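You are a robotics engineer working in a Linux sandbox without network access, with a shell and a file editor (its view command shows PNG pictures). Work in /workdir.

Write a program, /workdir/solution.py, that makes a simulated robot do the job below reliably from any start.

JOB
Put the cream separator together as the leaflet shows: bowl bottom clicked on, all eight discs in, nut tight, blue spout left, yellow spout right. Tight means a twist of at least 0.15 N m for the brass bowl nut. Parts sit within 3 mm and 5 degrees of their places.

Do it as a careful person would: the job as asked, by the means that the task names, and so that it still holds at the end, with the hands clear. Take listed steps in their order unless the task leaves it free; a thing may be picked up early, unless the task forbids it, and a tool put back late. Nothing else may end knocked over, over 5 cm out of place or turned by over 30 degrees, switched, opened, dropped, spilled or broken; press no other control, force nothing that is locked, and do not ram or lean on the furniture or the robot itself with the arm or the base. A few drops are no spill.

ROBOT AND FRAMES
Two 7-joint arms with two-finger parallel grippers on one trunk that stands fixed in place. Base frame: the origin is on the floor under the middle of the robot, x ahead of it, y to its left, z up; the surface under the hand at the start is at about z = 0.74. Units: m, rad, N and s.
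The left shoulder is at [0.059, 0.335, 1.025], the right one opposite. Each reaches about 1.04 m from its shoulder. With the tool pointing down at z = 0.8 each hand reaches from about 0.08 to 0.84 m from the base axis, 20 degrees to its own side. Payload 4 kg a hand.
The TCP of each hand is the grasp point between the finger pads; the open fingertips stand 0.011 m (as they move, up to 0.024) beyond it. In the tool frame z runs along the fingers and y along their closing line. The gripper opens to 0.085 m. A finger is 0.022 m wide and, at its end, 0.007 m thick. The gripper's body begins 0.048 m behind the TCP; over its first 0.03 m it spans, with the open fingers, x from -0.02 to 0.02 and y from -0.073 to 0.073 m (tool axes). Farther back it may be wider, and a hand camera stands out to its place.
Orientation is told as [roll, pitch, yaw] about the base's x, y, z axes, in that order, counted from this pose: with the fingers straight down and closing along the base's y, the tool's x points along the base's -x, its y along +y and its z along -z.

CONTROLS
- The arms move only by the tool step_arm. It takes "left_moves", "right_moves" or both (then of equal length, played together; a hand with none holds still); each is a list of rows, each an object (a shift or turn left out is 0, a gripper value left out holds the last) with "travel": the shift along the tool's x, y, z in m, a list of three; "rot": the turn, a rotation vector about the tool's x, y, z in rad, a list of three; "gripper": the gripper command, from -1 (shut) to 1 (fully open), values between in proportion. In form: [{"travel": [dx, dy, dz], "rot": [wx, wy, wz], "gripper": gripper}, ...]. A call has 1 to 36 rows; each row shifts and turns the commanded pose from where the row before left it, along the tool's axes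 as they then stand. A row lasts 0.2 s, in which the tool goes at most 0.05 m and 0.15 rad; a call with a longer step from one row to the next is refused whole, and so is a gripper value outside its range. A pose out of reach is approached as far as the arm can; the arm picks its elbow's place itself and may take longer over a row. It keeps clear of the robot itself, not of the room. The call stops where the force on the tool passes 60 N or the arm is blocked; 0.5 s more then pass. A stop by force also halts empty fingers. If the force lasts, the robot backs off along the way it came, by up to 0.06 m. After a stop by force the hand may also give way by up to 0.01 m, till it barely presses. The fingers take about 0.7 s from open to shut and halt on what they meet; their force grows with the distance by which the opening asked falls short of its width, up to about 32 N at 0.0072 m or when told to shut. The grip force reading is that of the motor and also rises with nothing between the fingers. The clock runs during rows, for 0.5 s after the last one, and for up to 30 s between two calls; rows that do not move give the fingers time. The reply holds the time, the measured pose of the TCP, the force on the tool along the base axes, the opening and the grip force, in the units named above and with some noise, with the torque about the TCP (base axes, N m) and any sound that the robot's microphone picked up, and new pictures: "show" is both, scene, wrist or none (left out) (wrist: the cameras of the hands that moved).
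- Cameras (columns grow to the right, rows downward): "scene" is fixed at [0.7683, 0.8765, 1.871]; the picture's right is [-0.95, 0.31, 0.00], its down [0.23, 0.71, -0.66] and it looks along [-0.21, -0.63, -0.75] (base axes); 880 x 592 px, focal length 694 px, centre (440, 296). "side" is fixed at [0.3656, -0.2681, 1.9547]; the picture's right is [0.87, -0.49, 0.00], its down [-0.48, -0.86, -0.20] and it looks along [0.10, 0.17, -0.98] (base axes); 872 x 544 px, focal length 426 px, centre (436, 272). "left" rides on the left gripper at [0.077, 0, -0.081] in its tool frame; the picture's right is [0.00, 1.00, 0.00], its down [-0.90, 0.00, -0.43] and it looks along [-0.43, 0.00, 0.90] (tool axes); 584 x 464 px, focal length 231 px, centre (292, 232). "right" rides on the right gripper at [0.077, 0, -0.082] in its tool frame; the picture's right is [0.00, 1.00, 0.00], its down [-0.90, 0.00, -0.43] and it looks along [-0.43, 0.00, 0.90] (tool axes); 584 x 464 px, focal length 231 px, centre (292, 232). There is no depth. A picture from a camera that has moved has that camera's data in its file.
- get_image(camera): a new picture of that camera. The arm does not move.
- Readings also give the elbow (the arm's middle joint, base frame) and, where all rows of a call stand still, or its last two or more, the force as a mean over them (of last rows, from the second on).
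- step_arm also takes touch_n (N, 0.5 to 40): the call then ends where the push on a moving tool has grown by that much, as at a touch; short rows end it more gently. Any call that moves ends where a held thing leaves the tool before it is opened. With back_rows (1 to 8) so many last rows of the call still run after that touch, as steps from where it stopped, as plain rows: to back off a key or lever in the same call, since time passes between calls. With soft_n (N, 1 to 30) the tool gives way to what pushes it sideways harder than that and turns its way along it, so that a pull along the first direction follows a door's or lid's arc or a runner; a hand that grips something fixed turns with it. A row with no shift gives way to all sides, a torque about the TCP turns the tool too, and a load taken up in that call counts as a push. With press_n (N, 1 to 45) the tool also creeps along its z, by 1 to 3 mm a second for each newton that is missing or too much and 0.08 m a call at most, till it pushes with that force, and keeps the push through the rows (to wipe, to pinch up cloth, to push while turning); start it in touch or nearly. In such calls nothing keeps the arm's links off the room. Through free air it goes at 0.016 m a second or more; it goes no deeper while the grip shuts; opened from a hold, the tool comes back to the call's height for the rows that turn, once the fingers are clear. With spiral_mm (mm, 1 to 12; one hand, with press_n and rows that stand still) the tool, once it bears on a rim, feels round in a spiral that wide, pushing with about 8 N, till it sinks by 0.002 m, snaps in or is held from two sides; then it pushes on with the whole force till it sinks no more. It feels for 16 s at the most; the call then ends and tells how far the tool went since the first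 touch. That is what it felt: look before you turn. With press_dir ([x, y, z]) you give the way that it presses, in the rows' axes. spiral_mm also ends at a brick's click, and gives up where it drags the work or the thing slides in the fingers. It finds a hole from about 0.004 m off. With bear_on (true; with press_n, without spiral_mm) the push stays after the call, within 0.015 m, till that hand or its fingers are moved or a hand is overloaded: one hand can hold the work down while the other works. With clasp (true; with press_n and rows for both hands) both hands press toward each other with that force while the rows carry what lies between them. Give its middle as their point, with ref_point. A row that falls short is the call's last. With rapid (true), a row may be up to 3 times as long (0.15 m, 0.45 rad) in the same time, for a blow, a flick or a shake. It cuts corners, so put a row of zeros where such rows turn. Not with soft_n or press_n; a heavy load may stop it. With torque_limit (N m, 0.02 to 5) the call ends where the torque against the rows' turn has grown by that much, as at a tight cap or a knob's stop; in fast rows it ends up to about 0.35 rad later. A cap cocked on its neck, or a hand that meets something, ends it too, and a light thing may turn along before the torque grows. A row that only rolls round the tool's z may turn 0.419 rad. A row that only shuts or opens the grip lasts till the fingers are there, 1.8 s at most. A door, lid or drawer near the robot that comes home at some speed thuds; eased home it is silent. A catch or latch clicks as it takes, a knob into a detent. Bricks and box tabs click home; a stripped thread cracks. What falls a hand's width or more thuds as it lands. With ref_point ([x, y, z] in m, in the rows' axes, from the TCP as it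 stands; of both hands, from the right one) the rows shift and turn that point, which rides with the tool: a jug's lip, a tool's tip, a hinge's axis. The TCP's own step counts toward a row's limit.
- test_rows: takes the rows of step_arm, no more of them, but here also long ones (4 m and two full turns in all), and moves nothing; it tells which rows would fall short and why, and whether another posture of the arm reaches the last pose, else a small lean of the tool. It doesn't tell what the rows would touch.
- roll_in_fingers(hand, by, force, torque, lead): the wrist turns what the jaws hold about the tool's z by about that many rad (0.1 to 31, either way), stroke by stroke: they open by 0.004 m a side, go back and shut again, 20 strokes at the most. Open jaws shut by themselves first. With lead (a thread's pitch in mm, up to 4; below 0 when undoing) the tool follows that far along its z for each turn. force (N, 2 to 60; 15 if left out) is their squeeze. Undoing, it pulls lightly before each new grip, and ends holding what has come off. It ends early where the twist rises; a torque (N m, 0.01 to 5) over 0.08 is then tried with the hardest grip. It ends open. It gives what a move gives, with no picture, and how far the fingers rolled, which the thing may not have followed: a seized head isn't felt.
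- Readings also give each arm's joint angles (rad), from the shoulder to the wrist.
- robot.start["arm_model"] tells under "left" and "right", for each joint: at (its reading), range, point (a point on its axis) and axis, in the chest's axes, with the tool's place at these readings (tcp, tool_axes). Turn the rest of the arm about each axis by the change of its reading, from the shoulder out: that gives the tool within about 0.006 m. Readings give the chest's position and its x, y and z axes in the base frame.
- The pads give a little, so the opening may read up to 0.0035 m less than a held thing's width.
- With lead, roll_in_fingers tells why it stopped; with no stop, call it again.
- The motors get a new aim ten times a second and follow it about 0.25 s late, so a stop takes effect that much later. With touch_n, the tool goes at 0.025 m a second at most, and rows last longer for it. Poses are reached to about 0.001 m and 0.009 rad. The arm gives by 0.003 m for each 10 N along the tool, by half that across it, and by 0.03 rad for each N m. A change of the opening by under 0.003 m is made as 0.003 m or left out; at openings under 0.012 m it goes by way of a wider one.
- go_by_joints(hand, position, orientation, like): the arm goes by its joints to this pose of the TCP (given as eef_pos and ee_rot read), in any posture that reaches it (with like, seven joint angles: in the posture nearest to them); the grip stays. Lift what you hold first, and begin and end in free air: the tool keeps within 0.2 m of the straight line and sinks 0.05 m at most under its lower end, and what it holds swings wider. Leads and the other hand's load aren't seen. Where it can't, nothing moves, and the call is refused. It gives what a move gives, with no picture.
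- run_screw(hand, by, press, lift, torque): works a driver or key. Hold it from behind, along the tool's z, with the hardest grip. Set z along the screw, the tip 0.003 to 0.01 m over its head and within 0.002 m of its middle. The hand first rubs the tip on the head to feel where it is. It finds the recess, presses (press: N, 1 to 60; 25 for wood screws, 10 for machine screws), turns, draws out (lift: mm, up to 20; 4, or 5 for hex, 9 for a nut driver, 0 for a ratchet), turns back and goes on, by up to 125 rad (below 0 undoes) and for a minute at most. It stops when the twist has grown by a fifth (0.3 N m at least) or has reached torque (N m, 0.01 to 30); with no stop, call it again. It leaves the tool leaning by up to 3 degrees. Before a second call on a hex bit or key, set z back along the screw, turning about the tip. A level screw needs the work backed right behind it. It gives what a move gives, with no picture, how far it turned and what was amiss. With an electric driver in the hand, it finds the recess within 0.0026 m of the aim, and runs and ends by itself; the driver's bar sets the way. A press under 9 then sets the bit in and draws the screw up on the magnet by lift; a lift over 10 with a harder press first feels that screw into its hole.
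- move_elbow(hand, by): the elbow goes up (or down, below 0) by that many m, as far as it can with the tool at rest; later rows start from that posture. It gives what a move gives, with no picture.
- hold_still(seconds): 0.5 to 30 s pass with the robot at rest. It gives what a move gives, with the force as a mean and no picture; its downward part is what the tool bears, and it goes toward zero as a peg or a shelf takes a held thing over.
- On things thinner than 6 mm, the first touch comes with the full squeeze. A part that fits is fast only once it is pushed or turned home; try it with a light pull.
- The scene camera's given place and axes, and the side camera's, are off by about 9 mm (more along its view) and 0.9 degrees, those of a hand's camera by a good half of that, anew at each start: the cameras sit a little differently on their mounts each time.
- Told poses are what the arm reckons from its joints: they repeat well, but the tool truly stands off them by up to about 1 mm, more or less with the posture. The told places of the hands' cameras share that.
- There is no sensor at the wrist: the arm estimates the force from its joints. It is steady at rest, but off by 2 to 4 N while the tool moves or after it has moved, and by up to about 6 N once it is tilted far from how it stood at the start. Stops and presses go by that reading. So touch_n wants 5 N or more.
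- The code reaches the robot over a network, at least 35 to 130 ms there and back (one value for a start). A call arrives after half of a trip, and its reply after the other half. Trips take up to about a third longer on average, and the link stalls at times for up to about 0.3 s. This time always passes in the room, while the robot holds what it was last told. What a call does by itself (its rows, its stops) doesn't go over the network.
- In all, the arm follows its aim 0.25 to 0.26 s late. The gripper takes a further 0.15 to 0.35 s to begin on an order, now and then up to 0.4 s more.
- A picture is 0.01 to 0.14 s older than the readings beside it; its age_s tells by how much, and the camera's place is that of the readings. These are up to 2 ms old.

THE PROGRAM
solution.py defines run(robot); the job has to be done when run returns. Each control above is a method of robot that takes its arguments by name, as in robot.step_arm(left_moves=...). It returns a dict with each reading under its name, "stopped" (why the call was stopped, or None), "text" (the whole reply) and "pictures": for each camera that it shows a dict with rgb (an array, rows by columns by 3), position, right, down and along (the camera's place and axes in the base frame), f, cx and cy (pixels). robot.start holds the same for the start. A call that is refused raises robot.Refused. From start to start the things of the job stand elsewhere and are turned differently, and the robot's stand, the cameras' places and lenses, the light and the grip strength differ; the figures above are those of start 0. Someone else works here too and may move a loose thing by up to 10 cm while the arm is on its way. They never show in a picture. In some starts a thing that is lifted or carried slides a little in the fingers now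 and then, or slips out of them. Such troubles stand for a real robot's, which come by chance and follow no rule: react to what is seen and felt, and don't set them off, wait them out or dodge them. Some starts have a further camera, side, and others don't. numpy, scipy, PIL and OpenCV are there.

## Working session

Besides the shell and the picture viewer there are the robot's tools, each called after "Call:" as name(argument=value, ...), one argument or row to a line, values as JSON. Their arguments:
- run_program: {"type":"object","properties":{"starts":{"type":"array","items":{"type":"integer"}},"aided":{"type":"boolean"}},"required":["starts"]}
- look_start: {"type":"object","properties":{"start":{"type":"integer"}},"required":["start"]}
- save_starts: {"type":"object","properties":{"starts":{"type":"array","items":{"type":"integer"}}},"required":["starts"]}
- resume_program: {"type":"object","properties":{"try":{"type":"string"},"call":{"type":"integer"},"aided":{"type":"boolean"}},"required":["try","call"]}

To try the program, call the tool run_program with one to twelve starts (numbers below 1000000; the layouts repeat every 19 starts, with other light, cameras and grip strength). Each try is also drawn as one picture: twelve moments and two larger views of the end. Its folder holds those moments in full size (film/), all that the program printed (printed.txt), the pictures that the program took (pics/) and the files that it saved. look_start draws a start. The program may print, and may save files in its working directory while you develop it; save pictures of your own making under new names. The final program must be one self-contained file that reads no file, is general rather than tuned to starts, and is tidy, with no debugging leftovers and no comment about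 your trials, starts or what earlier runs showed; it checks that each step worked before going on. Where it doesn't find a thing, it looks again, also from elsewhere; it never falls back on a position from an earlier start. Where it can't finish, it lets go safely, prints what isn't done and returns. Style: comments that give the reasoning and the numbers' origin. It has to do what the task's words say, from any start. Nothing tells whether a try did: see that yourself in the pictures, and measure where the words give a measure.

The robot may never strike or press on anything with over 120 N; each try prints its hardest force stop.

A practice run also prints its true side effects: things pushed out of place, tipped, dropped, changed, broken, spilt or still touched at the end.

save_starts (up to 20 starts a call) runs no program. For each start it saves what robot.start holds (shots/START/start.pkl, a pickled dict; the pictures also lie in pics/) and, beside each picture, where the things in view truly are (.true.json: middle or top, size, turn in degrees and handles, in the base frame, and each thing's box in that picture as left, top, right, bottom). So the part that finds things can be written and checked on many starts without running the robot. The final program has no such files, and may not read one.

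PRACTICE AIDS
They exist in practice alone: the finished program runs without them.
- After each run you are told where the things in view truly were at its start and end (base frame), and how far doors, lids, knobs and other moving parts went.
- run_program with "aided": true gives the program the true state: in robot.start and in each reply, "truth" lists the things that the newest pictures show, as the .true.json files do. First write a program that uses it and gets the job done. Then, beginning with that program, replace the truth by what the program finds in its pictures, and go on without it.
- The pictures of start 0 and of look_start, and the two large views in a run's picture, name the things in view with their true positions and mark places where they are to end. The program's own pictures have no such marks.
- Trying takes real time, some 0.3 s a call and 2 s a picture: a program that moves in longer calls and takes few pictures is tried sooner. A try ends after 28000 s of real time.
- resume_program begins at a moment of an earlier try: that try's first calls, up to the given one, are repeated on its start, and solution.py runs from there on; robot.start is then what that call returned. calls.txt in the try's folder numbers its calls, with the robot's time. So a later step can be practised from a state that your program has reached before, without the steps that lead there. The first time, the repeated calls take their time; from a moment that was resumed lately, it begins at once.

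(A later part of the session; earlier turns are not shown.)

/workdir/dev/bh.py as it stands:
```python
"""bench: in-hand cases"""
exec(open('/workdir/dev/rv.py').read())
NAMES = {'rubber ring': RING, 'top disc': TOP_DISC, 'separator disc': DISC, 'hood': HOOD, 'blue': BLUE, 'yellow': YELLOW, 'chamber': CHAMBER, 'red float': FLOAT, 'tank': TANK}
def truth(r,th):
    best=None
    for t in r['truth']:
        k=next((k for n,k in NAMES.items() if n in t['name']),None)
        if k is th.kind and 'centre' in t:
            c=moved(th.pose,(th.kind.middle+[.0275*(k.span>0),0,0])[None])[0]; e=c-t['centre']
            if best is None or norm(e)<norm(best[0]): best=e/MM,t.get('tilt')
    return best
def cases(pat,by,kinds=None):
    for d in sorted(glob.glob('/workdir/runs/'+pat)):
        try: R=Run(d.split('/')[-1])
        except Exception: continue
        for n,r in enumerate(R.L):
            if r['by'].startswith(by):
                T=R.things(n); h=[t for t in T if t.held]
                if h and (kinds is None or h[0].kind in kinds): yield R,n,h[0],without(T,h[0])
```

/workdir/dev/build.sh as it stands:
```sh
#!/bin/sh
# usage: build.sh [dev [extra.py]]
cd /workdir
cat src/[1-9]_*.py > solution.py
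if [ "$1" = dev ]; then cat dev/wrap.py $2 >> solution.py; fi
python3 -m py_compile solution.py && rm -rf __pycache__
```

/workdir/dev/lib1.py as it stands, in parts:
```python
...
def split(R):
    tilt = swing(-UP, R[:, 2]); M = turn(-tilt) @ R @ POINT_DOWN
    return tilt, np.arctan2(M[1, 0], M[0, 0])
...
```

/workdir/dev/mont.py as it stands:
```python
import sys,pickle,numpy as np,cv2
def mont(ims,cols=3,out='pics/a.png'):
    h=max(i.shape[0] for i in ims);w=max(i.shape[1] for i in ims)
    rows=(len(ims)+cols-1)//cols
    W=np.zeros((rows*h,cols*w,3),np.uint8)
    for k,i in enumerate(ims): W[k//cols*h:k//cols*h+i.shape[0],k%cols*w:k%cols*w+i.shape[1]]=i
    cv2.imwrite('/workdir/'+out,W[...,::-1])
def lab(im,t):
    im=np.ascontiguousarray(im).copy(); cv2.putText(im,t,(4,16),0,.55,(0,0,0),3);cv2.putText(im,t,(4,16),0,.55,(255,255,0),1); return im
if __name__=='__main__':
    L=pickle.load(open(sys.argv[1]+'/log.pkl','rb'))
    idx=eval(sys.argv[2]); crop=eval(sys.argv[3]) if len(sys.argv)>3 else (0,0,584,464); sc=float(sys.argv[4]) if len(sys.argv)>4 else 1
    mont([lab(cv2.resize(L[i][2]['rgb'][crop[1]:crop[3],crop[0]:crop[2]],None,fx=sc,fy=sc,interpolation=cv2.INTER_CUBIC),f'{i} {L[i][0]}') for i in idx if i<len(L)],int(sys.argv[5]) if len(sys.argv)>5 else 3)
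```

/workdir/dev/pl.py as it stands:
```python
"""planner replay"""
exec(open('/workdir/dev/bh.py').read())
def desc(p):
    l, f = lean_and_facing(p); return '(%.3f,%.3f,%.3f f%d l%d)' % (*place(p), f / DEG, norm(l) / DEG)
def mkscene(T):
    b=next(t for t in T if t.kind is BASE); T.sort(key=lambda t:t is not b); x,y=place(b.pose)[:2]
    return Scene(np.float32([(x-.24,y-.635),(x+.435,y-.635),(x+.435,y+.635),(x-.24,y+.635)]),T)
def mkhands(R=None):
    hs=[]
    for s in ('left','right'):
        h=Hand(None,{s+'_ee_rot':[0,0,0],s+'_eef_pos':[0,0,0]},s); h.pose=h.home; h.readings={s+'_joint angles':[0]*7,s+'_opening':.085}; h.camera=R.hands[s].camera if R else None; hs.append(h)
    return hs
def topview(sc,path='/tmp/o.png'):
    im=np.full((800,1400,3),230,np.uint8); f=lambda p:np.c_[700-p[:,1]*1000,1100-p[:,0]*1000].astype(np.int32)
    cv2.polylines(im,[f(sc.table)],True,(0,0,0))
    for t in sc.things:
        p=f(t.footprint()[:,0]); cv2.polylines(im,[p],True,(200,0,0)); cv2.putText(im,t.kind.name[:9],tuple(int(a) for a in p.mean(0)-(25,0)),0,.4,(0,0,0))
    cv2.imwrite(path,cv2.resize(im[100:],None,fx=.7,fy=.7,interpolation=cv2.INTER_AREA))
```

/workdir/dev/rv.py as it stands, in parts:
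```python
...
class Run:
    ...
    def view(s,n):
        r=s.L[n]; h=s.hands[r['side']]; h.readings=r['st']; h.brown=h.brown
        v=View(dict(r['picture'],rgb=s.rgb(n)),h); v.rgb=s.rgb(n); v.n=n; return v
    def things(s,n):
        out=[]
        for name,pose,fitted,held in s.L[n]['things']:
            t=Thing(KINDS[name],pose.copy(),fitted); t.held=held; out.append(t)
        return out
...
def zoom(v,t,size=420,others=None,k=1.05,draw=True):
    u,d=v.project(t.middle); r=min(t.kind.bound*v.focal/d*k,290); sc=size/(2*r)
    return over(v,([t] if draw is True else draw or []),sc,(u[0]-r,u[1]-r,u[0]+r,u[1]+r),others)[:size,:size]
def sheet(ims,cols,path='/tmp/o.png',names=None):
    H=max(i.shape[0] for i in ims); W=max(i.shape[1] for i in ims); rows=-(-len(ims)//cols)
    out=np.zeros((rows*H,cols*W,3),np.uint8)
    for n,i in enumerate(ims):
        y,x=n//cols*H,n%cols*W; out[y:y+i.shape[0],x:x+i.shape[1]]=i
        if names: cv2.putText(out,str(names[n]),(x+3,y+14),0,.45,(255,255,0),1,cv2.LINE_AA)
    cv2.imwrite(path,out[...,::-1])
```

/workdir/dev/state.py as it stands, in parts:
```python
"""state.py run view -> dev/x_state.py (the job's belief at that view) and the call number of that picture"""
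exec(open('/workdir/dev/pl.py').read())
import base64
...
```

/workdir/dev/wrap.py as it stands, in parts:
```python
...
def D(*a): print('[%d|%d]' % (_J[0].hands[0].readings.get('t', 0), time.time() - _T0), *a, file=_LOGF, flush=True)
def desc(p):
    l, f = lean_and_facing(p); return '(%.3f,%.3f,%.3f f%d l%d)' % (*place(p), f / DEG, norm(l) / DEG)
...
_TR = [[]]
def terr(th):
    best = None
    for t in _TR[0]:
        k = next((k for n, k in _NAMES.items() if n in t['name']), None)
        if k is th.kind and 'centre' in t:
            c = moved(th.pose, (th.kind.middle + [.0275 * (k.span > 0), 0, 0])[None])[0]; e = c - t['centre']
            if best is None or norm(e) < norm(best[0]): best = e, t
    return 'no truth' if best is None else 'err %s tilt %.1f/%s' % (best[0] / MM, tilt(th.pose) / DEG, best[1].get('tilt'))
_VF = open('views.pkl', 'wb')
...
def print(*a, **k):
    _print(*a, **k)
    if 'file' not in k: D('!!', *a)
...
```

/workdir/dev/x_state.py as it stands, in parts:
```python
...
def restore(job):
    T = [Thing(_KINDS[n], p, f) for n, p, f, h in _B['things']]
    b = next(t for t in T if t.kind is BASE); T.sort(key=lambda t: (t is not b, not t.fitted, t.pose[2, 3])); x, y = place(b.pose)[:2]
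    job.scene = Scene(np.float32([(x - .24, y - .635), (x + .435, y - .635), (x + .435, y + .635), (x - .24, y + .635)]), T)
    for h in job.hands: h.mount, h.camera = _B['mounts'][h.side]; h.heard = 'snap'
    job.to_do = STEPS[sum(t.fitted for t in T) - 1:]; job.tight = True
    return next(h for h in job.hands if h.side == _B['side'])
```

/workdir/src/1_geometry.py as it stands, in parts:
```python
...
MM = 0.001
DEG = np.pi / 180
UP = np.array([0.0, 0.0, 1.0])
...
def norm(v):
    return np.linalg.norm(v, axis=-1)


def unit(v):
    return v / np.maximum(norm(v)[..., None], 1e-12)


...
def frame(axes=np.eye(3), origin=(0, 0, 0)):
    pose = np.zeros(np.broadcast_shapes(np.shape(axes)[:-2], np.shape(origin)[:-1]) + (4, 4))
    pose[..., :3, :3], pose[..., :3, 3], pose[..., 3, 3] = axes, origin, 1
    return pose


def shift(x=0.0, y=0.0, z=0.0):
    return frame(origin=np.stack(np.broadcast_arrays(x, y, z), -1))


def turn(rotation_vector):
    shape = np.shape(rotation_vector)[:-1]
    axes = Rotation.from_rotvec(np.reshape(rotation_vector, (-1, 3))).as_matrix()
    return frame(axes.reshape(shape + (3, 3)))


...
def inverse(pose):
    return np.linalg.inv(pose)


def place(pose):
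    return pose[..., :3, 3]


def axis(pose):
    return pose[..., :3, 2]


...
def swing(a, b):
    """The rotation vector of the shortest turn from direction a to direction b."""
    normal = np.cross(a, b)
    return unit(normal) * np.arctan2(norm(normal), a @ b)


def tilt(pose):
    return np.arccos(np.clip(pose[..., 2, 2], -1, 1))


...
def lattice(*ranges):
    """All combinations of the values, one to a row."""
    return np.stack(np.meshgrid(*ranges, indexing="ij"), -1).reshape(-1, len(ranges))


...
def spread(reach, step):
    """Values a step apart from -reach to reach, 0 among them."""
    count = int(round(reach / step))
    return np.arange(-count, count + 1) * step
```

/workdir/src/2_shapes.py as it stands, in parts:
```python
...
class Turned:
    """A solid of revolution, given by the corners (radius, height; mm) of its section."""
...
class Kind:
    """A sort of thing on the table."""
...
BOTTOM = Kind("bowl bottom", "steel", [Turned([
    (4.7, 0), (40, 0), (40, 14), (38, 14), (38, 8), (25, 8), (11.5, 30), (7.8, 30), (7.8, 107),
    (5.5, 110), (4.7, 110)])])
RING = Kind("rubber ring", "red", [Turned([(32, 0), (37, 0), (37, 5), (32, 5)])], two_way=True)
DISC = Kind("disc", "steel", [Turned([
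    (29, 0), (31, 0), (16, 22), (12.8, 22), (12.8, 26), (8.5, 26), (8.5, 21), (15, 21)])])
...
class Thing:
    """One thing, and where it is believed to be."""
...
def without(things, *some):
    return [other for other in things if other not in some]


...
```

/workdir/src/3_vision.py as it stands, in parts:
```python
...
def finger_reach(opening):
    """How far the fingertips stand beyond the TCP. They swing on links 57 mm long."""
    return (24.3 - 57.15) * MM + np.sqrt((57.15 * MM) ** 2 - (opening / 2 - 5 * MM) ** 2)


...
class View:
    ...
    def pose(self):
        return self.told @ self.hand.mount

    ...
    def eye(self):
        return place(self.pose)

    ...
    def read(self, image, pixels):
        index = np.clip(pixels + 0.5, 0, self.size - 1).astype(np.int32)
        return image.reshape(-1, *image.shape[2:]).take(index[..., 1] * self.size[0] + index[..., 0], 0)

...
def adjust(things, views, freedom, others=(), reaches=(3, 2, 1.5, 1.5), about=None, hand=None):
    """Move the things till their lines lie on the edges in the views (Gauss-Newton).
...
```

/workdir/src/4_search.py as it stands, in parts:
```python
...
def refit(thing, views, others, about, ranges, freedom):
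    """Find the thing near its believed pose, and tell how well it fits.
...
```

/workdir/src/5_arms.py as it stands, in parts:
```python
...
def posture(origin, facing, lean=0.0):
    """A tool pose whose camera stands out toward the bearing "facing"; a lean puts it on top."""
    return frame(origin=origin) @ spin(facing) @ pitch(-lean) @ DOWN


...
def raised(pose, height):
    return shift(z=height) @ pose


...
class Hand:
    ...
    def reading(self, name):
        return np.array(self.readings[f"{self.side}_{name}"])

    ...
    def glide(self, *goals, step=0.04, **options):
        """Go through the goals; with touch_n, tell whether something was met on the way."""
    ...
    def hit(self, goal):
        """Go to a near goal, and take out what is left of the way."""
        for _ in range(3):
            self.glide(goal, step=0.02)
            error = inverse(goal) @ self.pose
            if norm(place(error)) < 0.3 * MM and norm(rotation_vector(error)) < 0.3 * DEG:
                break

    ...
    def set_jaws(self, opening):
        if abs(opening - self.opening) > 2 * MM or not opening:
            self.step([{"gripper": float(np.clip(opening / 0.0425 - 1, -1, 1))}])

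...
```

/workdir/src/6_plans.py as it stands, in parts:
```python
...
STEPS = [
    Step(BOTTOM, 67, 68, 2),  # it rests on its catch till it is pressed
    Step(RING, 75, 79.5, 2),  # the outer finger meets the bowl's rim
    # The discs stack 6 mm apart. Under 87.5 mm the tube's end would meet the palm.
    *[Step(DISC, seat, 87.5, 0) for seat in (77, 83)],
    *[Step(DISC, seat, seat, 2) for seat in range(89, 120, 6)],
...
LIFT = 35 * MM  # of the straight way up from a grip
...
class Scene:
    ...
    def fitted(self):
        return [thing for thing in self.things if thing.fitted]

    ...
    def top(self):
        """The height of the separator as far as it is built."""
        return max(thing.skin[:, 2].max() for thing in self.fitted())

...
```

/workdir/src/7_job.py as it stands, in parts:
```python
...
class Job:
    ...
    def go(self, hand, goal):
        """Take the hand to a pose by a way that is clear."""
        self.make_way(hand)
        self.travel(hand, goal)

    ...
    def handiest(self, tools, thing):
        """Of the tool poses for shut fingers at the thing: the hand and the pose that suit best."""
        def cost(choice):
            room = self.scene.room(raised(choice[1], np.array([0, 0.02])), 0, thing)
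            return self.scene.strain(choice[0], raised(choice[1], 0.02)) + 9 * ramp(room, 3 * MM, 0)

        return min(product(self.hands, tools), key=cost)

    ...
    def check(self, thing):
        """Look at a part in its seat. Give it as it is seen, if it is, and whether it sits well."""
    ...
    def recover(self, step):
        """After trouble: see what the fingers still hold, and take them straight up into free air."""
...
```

```bash
cd /workdir; cat > /tmp/x_body.py <<'E'

def run(robot):
    job = Job(robot); hand = restore(job); disc = next(t for t in job.scene.fitted() if t.kind is DISC)
    def truth():
        t = min((t for t in _TR[0] if 'separator disc' in t['name']), key=lambda t: norm(t['centre'] - disc.middle))
        return t['tilt'], t['centre'][2]
    def tools_for(outward, height):
        point = place(disc.pose) + height * MM * UP
        facings, leans = lattice(np.arctan2(*outward[1::-1]) + np.array([-90, 90]) * DEG, [35 * DEG, 45 * DEG]).T
        return facings, leans
    def hold(outward):
        a = np.arctan2(*outward[1::-1])
        facings, leans = lattice(a + np.array([0, 180]) * DEG, [32 * DEG, 40 * DEG]).T
        h, tool = job.handiest(posture(place(disc.pose) + 22.5 * MM * UP, facings, leans) @ shift(10 * MM, 0, -finger_reach(25.6 * MM)), disc)
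        h.set_jaws(.04); job.go(h, raised(tool, .02)); h.hit(raised(tool, .01)); h.hit(tool); h.set_jaws(0)
        D('   hold', h.side, desc(tool), 'op %.1f' % (h.opening / MM), h.reading('wrist_force'))
        return h, tool
    def spoil(outward):
        h, tool = hold(outward)
        h.hit(raised(tool, 9 * MM)); h.hit(shift(*1.0 * MM * outward) @ raised(tool, 9 * MM)); h.set_jaws(.034); h.glide(raised(h.pose, LIFT))
    def nudge2(seen, r0, z0, r1, z1):
        outward = unit(-axis(seen.pose) * (1, 1, 0))
        facings, leans = lattice(np.arctan2(*outward[1::-1]) + np.array([-90, 90]) * DEG, [30 * DEG, 45 * DEG]).T
        tip = place(disc.pose) + ((r1 + 7) * outward + z1 * UP) * MM
        h, tool = job.handiest(posture(tip, facings, leans) @ shift(11 * MM, 0, -finger_reach(0)), disc)
        outside = shift(*((r0 - r1) * outward + (z0 - z1) * UP) * MM) @ tool
        h.set_jaws(0); job.go(h, raised(outside, 0.02)); h.hit(outside)
        met = h.glide(tool, step=2 * MM, touch_n=7); D('   nudge', h.side, 'met' * met, (place(h.pose) - place(tool)) / MM, h.reading('wrist_force'))
        h.glide(outside, raised(outside, LIFT), step=0.012)
    def regrip(seen):
        outward = unit(-axis(seen.pose) * (1, 1, 0))
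        h, tool = hold(outward)
        about = frame(origin=place(disc.pose) + 24 * MM * UP)
        level = about @ turn(unit(swing(axis(seen.pose), UP)) * 5 * DEG) @ inverse(about)
        h.hit(raised(tool, 4 * MM)); tool = shift(*-0.7 * MM * outward) @ level @ tool; h.hit(raised(tool, 4 * MM))
        h.glide(raised(tool, -1.5 * MM), step=2 * MM); D('   down', h.reading('wrist_force')); h.set_jaws(.034); h.glide(raised(h.pose, LIFT))
    outward, k = None, 0
    for n in range(34):
        try:
            seen, good = job.check(disc); t = truth(); now = unit(-axis(seen.pose) * (1, 1, 0))
            D('TRUTH', t, 'seen %.1f high side %d' % (tilt(seen.pose) / DEG, np.arctan2(*now[1::-1]) / DEG))
            if t[0] >= 3:
                outward = now if outward is None else outward
                D('  remedy', 'ABC'[k % 3])
                [lambda: nudge2(seen, 39, 9, 25, 9), lambda: nudge2(seen, 36, 6.5, 24.5, 11), lambda: regrip(seen)][k % 3](); k += 1
            else: spoil(outward)
        except Trouble as e:
            D('trouble', e); job.recover(STEPS[2])
E
cat dev/x_state.py /tmp/x_body.py > /tmp/x.py; dev/build.sh dev /tmp/x.py
```

```text
(no output)
```

Call:
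resume_program(
  try="025_start66",
  call=145,
  aided=true,
)

```text
start 66: the program ran to its end; ended at 1077 s after 558 calls; force stops 0; side effects: none; picture: runs/027_start66/film.png
truly, at the start (base frame, m): red rubber ring middle [0.692, 0.381, 0.742], turned 15.0 degrees; separator disc middle [0.474, 0.017, 0.753], turned 17.0 degrees; separator disc middle [0.409, 0.114, 0.753], turned -52.0 degrees; separator disc middle [0.401, 0.228, 0.753], turned -108.0 degrees; separator disc middle [0.413, 0.324, 0.753], turned -90.0 degrees; separator disc middle [0.599, 0.097, 0.753], turned -108.0 degrees; separator disc middle [0.501, 0.128, 0.753], turned -94.0 degrees; separator disc middle [0.494, 0.225, 0.753], turned -90.0 degrees; separator disc middle [0.496, 0.31, 0.753], turned -91.0 degrees; white top disc middle [0.717, 0.198, 0.758], turned -34.0 degrees; separator bowl hood middle [0.444, 0.417, 0.784], turned 18.0 degrees; blue skim spout middle [0.456, -0.255, 0.786], turned -84.0 degrees; yellow cream spout middle [0.488, -0.46, 0.756], turned 36.0 degrees; white float chamber middle [0.635, -0.265, 0.76], turned 7.0 degrees; red float middle [0.697, -0.15, 0.75], turned -14.0 degrees; steel milk tank middle [0.699, -0.538, 0.773], turned -167.0 degrees
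truly, at the end (base frame, m): red rubber ring middle [0.588, -0.08, 0.817], turned -35.0 degrees; separator disc middle [0.589, -0.081, 0.831], turned -12.0 degrees; separator disc middle [0.409, 0.114, 0.753], turned -52.0 degrees; separator disc middle [0.401, 0.228, 0.753], turned -108.0 degrees; separator disc middle [0.413, 0.324, 0.753], turned -90.0 degrees; separator disc middle [0.599, 0.097, 0.753], turned -108.0 degrees; separator disc middle [0.501, 0.128, 0.753], turned -94.0 degrees; separator disc middle [0.494, 0.225, 0.753], turned -90.0 degrees; separator disc middle [0.496, 0.31, 0.753], turned -91.0 degrees; white top disc middle [0.717, 0.198, 0.758], turned -34.0 degrees; separator bowl hood middle [0.444, 0.417, 0.784], turned 18.0 degrees; blue skim spout middle [0.456, -0.255, 0.786], turned -84.0 degrees; yellow cream spout middle [0.488, -0.46, 0.756], turned 36.0 degrees; white float chamber middle [0.635, -0.265, 0.76], turned 7.0 degrees; red float middle [0.697, -0.15, 0.75], turned -14.0 degrees; steel milk tank middle [0.699, -0.538, 0.773], turned -167.0 degrees
```

```bash
cd /workdir; grep -v 'check[123]' runs/027_start66/dev.txt | cut -d' ' -f2- | cut -c1-110 | tr -s ' ' | paste -sd' ' | sed 's/TRUTH/\nT/g' | cut -c1-200
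```

```text
T (5, 0.831) seen 4.3 high side 54  remedy A  nudge left [ 0.1 -0. 0.1] [2.7 0. 1. ]  UNFOLD left [-0.4 0. 0.2 1.6 -0. 1.5 0.6] 
T (5, 0.831) seen 1.5 high side -166  remedy B  nudge left [-0. -0.1 0.1] [ 2.1 2.1 -0.6] 
T (5, 0.831) seen 0.6 high side 67  remedy C  hold right (0.586,-0.084,0.865 f67 l31) op 25.5 [ 1.6 -0.9 0.9]  down [5.1 6.4 5.2] 
T (4, 0.831) seen 3.2 high side -84  remedy A  nudge right [ 0.2 -0.1 -0.1] [ 0.8 -2.5 -0.7] 
T (4, 0.831) seen 4.7 high side -77  remedy B  nudge right [ 0.1 -0. 0. ] [ 1.4 -1.6 -1.2] 
T (4, 0.831) seen 0.7 high side 46  remedy C  hold right (0.585,-0.083,0.865 f46 l31) op 26.1 [ 1. -1.2 0.9]  down [0.4 0. 5.1] 
T (0, 0.83) seen 0.3 high side 135  hold right (0.585,-0.083,0.865 f54 l31) op 25.5 [-0.2 -1.2 0.6] 
T (0, 0.83) seen 0.0 high side -120  hold right (0.585,-0.083,0.865 f54 l31) op 24.3 [ 0. -1.5 0.2] 
T (0, 0.83) seen 0.3 high side 27  hold right (0.585,-0.083,0.865 f54 l31) op 24.0 [-0.7 -0.6 0.7] 
T (0, 0.83) seen 0.5 high side 74  hold right (0.585,-0.083,0.865 f54 l31) op 24.0 [-0.3 -1.1 -1. ] 
T (0, 0.83) seen 0.2 high side 54  hold right (0.585,-0.083,0.865 f54 l31) op 24.0 [ 0.8 -0.5 0.6] 
T (4, 0.831) seen 1.5 high side -52  remedy A  nudge right [ 0.2 -0.3 0.2] [ 1.8 -1.1 -0.5] 
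T (4, 0.831) seen 2.8 high side -46  remedy B  UNFOLD right [-1.6 0.7 -1.9 1.6 -2.5 -1.7 2.9]  nudge right [-0. -0. -0.2] [ 0.6 -1.4 -0.2] 
T (4, 0.831) seen 3.6 high side -58  remedy C  UNFOLD right [-1.5 0.9 -2.1 1.6 -2.3 -1.9 2.7]  hold left (0.586,-0.076,0.865 f-58 l31) op 26.1 [1.9 1.5 2.3]  down [ 4. -0.2 5.2]  UNFOLD right [-0.7 0.
T (4, 0.831) seen 2.2 high side 90  remedy A  nudge right [ 0.1 -0.1 -0.2] [ 0.9 1. -0.9] 
T (0, 0.83) seen 0.7 high side 18  hold right (0.585,-0.083,0.865 f54 l31) op 24.0 [ 0.1 -1.4 -0.4] 
T (4, 0.831) seen 3.6 high side 62  remedy B  nudge left [-0. 0.1 -0. ] [2.7 2. 1.2] 
T (4, 0.831) seen 1.6 high side -152  remedy C  hold right (0.584,-0.082,0.865 f27 l31) op 25.5 [ 0.3 -1. -0.1]  down [ 0.6 -2.7 4.4] 
T (6, 0.831) seen 2.2 high side -74  remedy A  nudge right [-0.1 0.1 0.1] [ 2. -1.9 -1.5] 
T (6, 0.831) seen 1.8 high side -72  remedy B  nudge right [ 0.2 0.1 -0.1] [ 0.8 -0.3 -0.7] 
T (6, 0.831) seen 1.6 high side -71  remedy C  hold left (0.586,-0.076,0.865 f-71 l31) op 24.3 [ 4. -2. 1.8]  down [4. 2.1 4.8] 
T (5, 0.831) seen 1.0 high side -100  remedy A  nudge left [ 0.1 -0. 0.1] [ 1.3 -0.7 -0.9] 
T (5, 0.831) seen 4.7 high side 72  remedy B  nudge left [-0. -0. -0.] [1.2 1.4 1.2] 
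T (5, 0.831) seen 0.8 high side -158  remedy C  hold right (0.584,-0.081,0.865 f21 l31) op 24.3 [-0.6 -0.5 0.5]  down [-4.1 -2.5 5.5] 
T (5, 0.831) seen 5.0 high side 15  remedy A  nudge left [-0.2 -0.4 0. ] [4.7 1. 1.3] 
T (0, 0.83) seen 0.6 high side -96  hold right (0.585,-0.083,0.865 f54 l31) op 24.3 [ 0.1 -0.5 -0.2] 
T (0, 0.83) seen 0.7 high side 32  hold right (0.585,-0.083,0.865 f54 l31) op 24.0 [-0.5 -1.5 -0.2] 
T (0, 0.83) seen 0.6 high side 12  hold right (0.585,-0.083,0.865 f54 l31) op 24.0 [ 0.3 -1.4 -0.2] 
T (4, 0.831) seen 4.1 high side 39  remedy B  nudge left [ 0.2 -0. 0.2] [3. 0.7 0.7] 
T (0, 0.83) seen 0.5 high side -108  UNFOLD left [-0.6 0. 0. 1.6 0. 1.5 0.6]  hold right (0.585,-0.083,0.865 f54 l31) op 24.0 [-1.1 0. -0.4] 
T (6, 0.831) seen 2.0 high side 154  remedy C  hold left (0.584,-0.078,0.865 f-25 l32) op 24.0 [ 1.4 -0.7 2.5]  down [-2.3 3.7 7.5] 
T (4, 0.831) seen 0.6 high side 2  remedy A  nudge left [ 0. -0. 0.1] [3. 0.1 2.2] 
T (0, 0.83) seen 0.7 high side -153  hold right (0.585,-0.083,0.865 f54 l31) op 24.0 [ 0.3 -0.3 1. ] 
T (5, 0.831) seen 1.1 high side 125  remedy B  nudge right [ 0.1 -0. 0.2] [ 0. 0.1 -0.9]
```

```bash
cd /workdir; cat > /tmp/z.py <<'E'
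exec(open('/workdir/dev/rv.py').read())
R=Run('027_start66'); ims=[];names=[]
def tr(n):
    d=next(t for t in R.things(n) if t.kind is DISC and t.fitted)
    return d,min((t for t in R.L[n]['truth'] if 'separator disc' in t['name']), key=lambda t: norm(t['centre'] - d.middle))
print([(n,R.L[n]['side'][0],tr(n)[1]['tilt']) for n in range(len(R.L))])
for n in map(int,sys.argv[1:]):
    d,t=tr(n); v=R.view(n); ims.append(zoom(v,d,330,k=1.5,draw=False)); names.append('%d tilt %s'%(n,t['tilt'])); print(n,t['size'],t['foot_top_z'],t['centre'],desc(v.tool) if 0 else '')
sheet(ims,4,names=names)
E
python3 /tmp/z.py 0 1 3 4 5 6 16 17
```

```text
[(0, 'r', 5), (1, 'r', 5), (2, 'l', 5), (3, 'l', 5), (4, 'l', 5), (5, 'l', 5), (6, 'l', 5), (7, 'r', 4), (8, 'r', 4), (9, 'r', 4), (10, 'r', 4), (11, 'r', 4), (12, 'r', 4), (13, 'r', 0), (14, 'r', 0), (15, 'r', 0), (16, 'r', 0), (17, 'r', 0), (18, 'r', 0), (19, 'r', 0), (20, 'r', 0), (21, 'r', 0), (22, 'r', 0), (23, 'r', 4), (24, 'r', 4), (25, 'r', 4), (26, 'r', 4), (27, 'r', 4), (28, 'r', 4), (29, 'l', 4), (30, 'l', 4), (31, 'r', 0), (32, 'r', 0), (33, 'r', 4), (34, 'r', 4), (35, 'l', 4), (36, 'l', 4), (37, 'r', 6), (38, 'r', 6), (39, 'r', 6), (40, 'r', 6), (41, 'r', 6), (42, 'r', 6), (43, 'l', 5), (44, 'l', 5), (45, 'l', 5), (46, 'l', 5), (47, 'l', 5), (48, 'l', 5), (49, 'l', 5), (50, 'r', 5), (51, 'r', 5), (52, 'l', 0), (53, 'l', 0), (54, 'r', 0), (55, 'r', 0), (56, 'r', 0), (57, 'r', 0), (58, 'r', 4), (59, 'r', 4), (60, 'l', 0), (61, 'l', 0), (62, 'r', 6), (63, 'r', 6), (64, 'l', 4), (65, 'l', 4), (66, 'l', 0), (67, 'l', 0), (68, 'r', 5), (69, 'r', 5)]
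0 [0.063, 0.061, 0.026] [0.814, 0.848] [0.588, -0.08, 0.831] 
1 [0.063, 0.061, 0.026] [0.814, 0.848] [0.588, -0.08, 0.831] 
3 [0.063, 0.061, 0.026] [0.814, 0.848] [0.588, -0.08, 0.831] 
4 [0.063, 0.061, 0.026] [0.814, 0.848] [0.588, -0.08, 0.831] 
5 [0.063, 0.061, 0.026] [0.814, 0.848] [0.588, -0.08, 0.831] 
6 [0.063, 0.061, 0.026] [0.814, 0.848] [0.588, -0.08, 0.831] 
16 [0.063, 0.061, 0.026] [0.817, 0.843] [0.588, -0.08, 0.83] 
17 [0.063, 0.061, 0.026] [0.817, 0.843] [0.587, -0.08, 0.83] 
```

View /tmp/o.png

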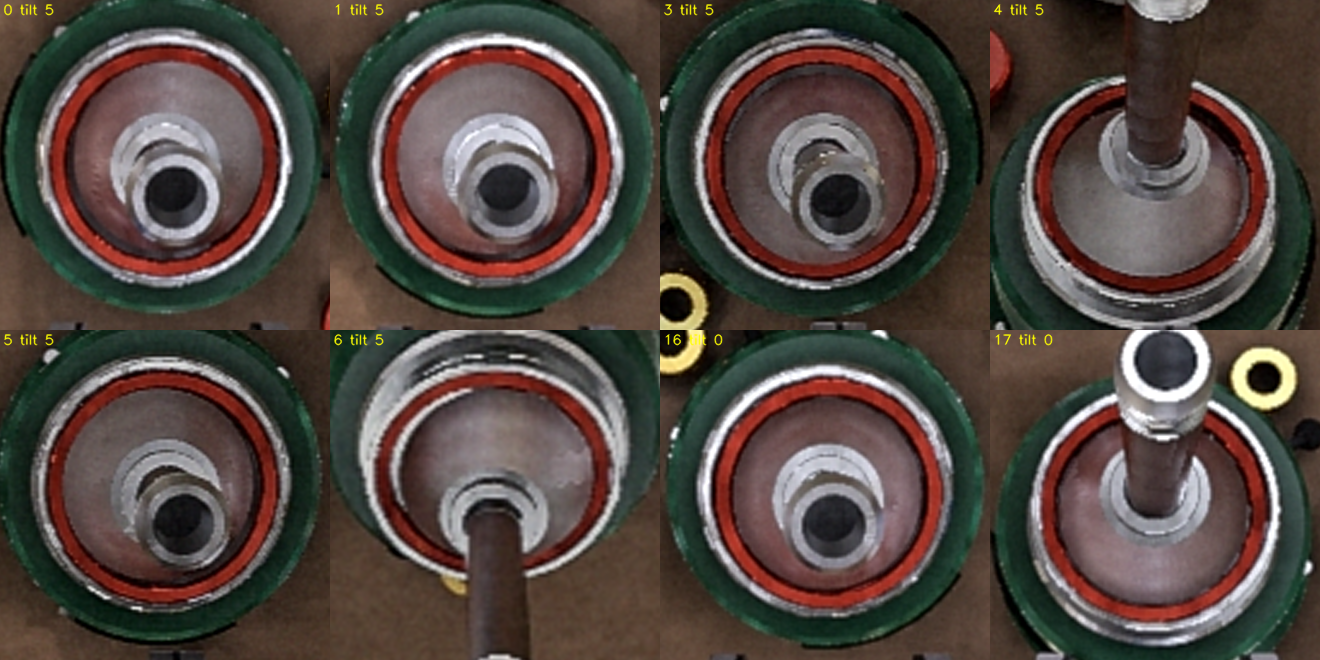

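```bash
cd /workdir; cat > /tmp/ring.py <<'E'
exec(open('/workdir/dev/pl.py').read())
np.set_printoptions(precision=2)
def ringoff(V,T):
    bot=next(t for t in T if t.kind is BOTTOM); ring=next(t for t in T if t.kind is RING)
    rim=Thing(Kind('rim','steel',[Turned([(38,8),(40,8),(40,14),(38,14)])]),bot.pose.copy()); r=replace(ring)
    r.pose=frame(origin=place(bot.pose)+8*MM*UP)
    adjust([rim],V,[1.5*MM,1.5*MM,0,0,0,0],[t for t in T if t is not bot],(4,2,1.5,1.5))
    b=replace(bot); adjust([b],V,[1.5*MM,1.5*MM,0,0,0,0],[t for t in T if t is not bot],(4,2,1.5,1.5))
    adjust([r],V,[1.5*MM,1.5*MM,0,0,0,0],[t for t in T if t is not ring],(3,3,2))
    return (place(r.pose)-place(rim.pose))[:2]/MM,(place(r.pose)-place(b.pose))[:2]/MM
for d in sorted(glob.glob('/workdir/runs/02[45]*')):
    try: R=Run(d.split('/')[-1])
    except Exception: continue
    nf=lambda n:sum(x[2] for x in R.L[n]['things'])-1
    aims=[n for n,r in enumerate(R.L) if r['by'].startswith('aim') and nf(n)==2]
    if not aims: continue
    n=aims[-1]; chk=[m for m in range(n) if R.L[m]['by'].startswith('look_at') and nf(m)==2 and norm(R.view(m).eye[:2]-place(R.things(m)[[t[0] for t in R.L[m]['things']].index('base')].pose)[:2])<.04]
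    out=[ringoff([R.view(m)],R.things(m)) for m in chk[-1:]+[n]]
    # outcome from 4th disc
    ms=[m for m in range(len(R.L)) if R.L[m]['by'].startswith('look_at') and nf(m)==4][:2]
    T=R.things(ms[0]); top=max((t for t in T if t.fitted and t.kind is DISC),key=lambda t:t.pose[2,3]); seen=replace(top)
    offsets = [spread(2 * MM, 2 * MM)] * 2 + [np.arange(-2, 11, 2) * MM] + [spread(12 * DEG, 3 * DEG)] * 2 + [[0]]
    refit(seen,[R.view(m) for m in ms],without(T,top),top.pose,offsets,[1.5*MM,1.5*MM,2*MM,4*DEG,4*DEG,0])
    ang=lambda v:'%.2f@%4d'%(norm(v[:2]),np.arctan2(v[1],v[0])/DEG)
    print(d[-7:],' | '.join(ang(a)+' '+ang(b) for a,b in out),' tilt %.1f'%(tilt(seen.pose)/DEG),'low side %d'%(np.arctan2(*axis(seen.pose)[1::-1])/DEG) if tilt(seen.pose)>1.5*DEG else '')
E
python3 /tmp/ring.py
```

```text
start49 0.51@  44 0.54@  70 | 0.29@  77 0.35@  87  tilt 0.8 
start53 0.35@ 171 0.48@ 178 | 0.20@-155 0.50@ 164  tilt 5.6 low side -173
start54 0.69@ -85 0.34@-127 | 0.39@ -49 0.14@-149  tilt 3.6 low side -170
start56 0.69@ -82 0.36@ -71 | 2.30@-125 0.44@ -30  tilt 0.5 
start57 1.42@-151 0.29@   0 | 0.66@  13 0.24@   6  tilt 0.2 
start59 0.82@  26 0.48@ -63 | 1.42@  22 0.63@  -1  tilt 0.2 
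start64 0.42@ 153 0.66@-175 | 0.87@-115 0.47@-162  tilt 3.3 low side 161
start66 0.41@-106 0.49@ -97 | 0.16@ -45 0.41@ -88  tilt 4.1 low side -121
start67 0.35@  73 0.33@  80 | 0.44@  22 0.39@  41  tilt 0.3 
start69 0.81@  63 0.67@ 131 | 0.75@  75 0.99@  88  tilt 3.6 low side 169
start70 2.66@ 159 0.49@ -25 | 1.01@  -2 0.94@ -23  tilt 0.2 
start71 0.23@-108 0.26@ -99 | 0.84@ -36 0.26@ -67  tilt 0.6 
start72 0.30@ -90 0.63@ -92 | 1.05@ -86 0.28@-104  tilt 0.2 
start74 0.22@  90 0.54@-157 | 0.90@ -41 0.23@-178  tilt 0.5 
start76 1.66@  -2 0.38@ -90  tilt 0.2 
start78 0.64@ -23 0.66@-149 | 0.31@ -26 0.31@-122  tilt 0.3 
```

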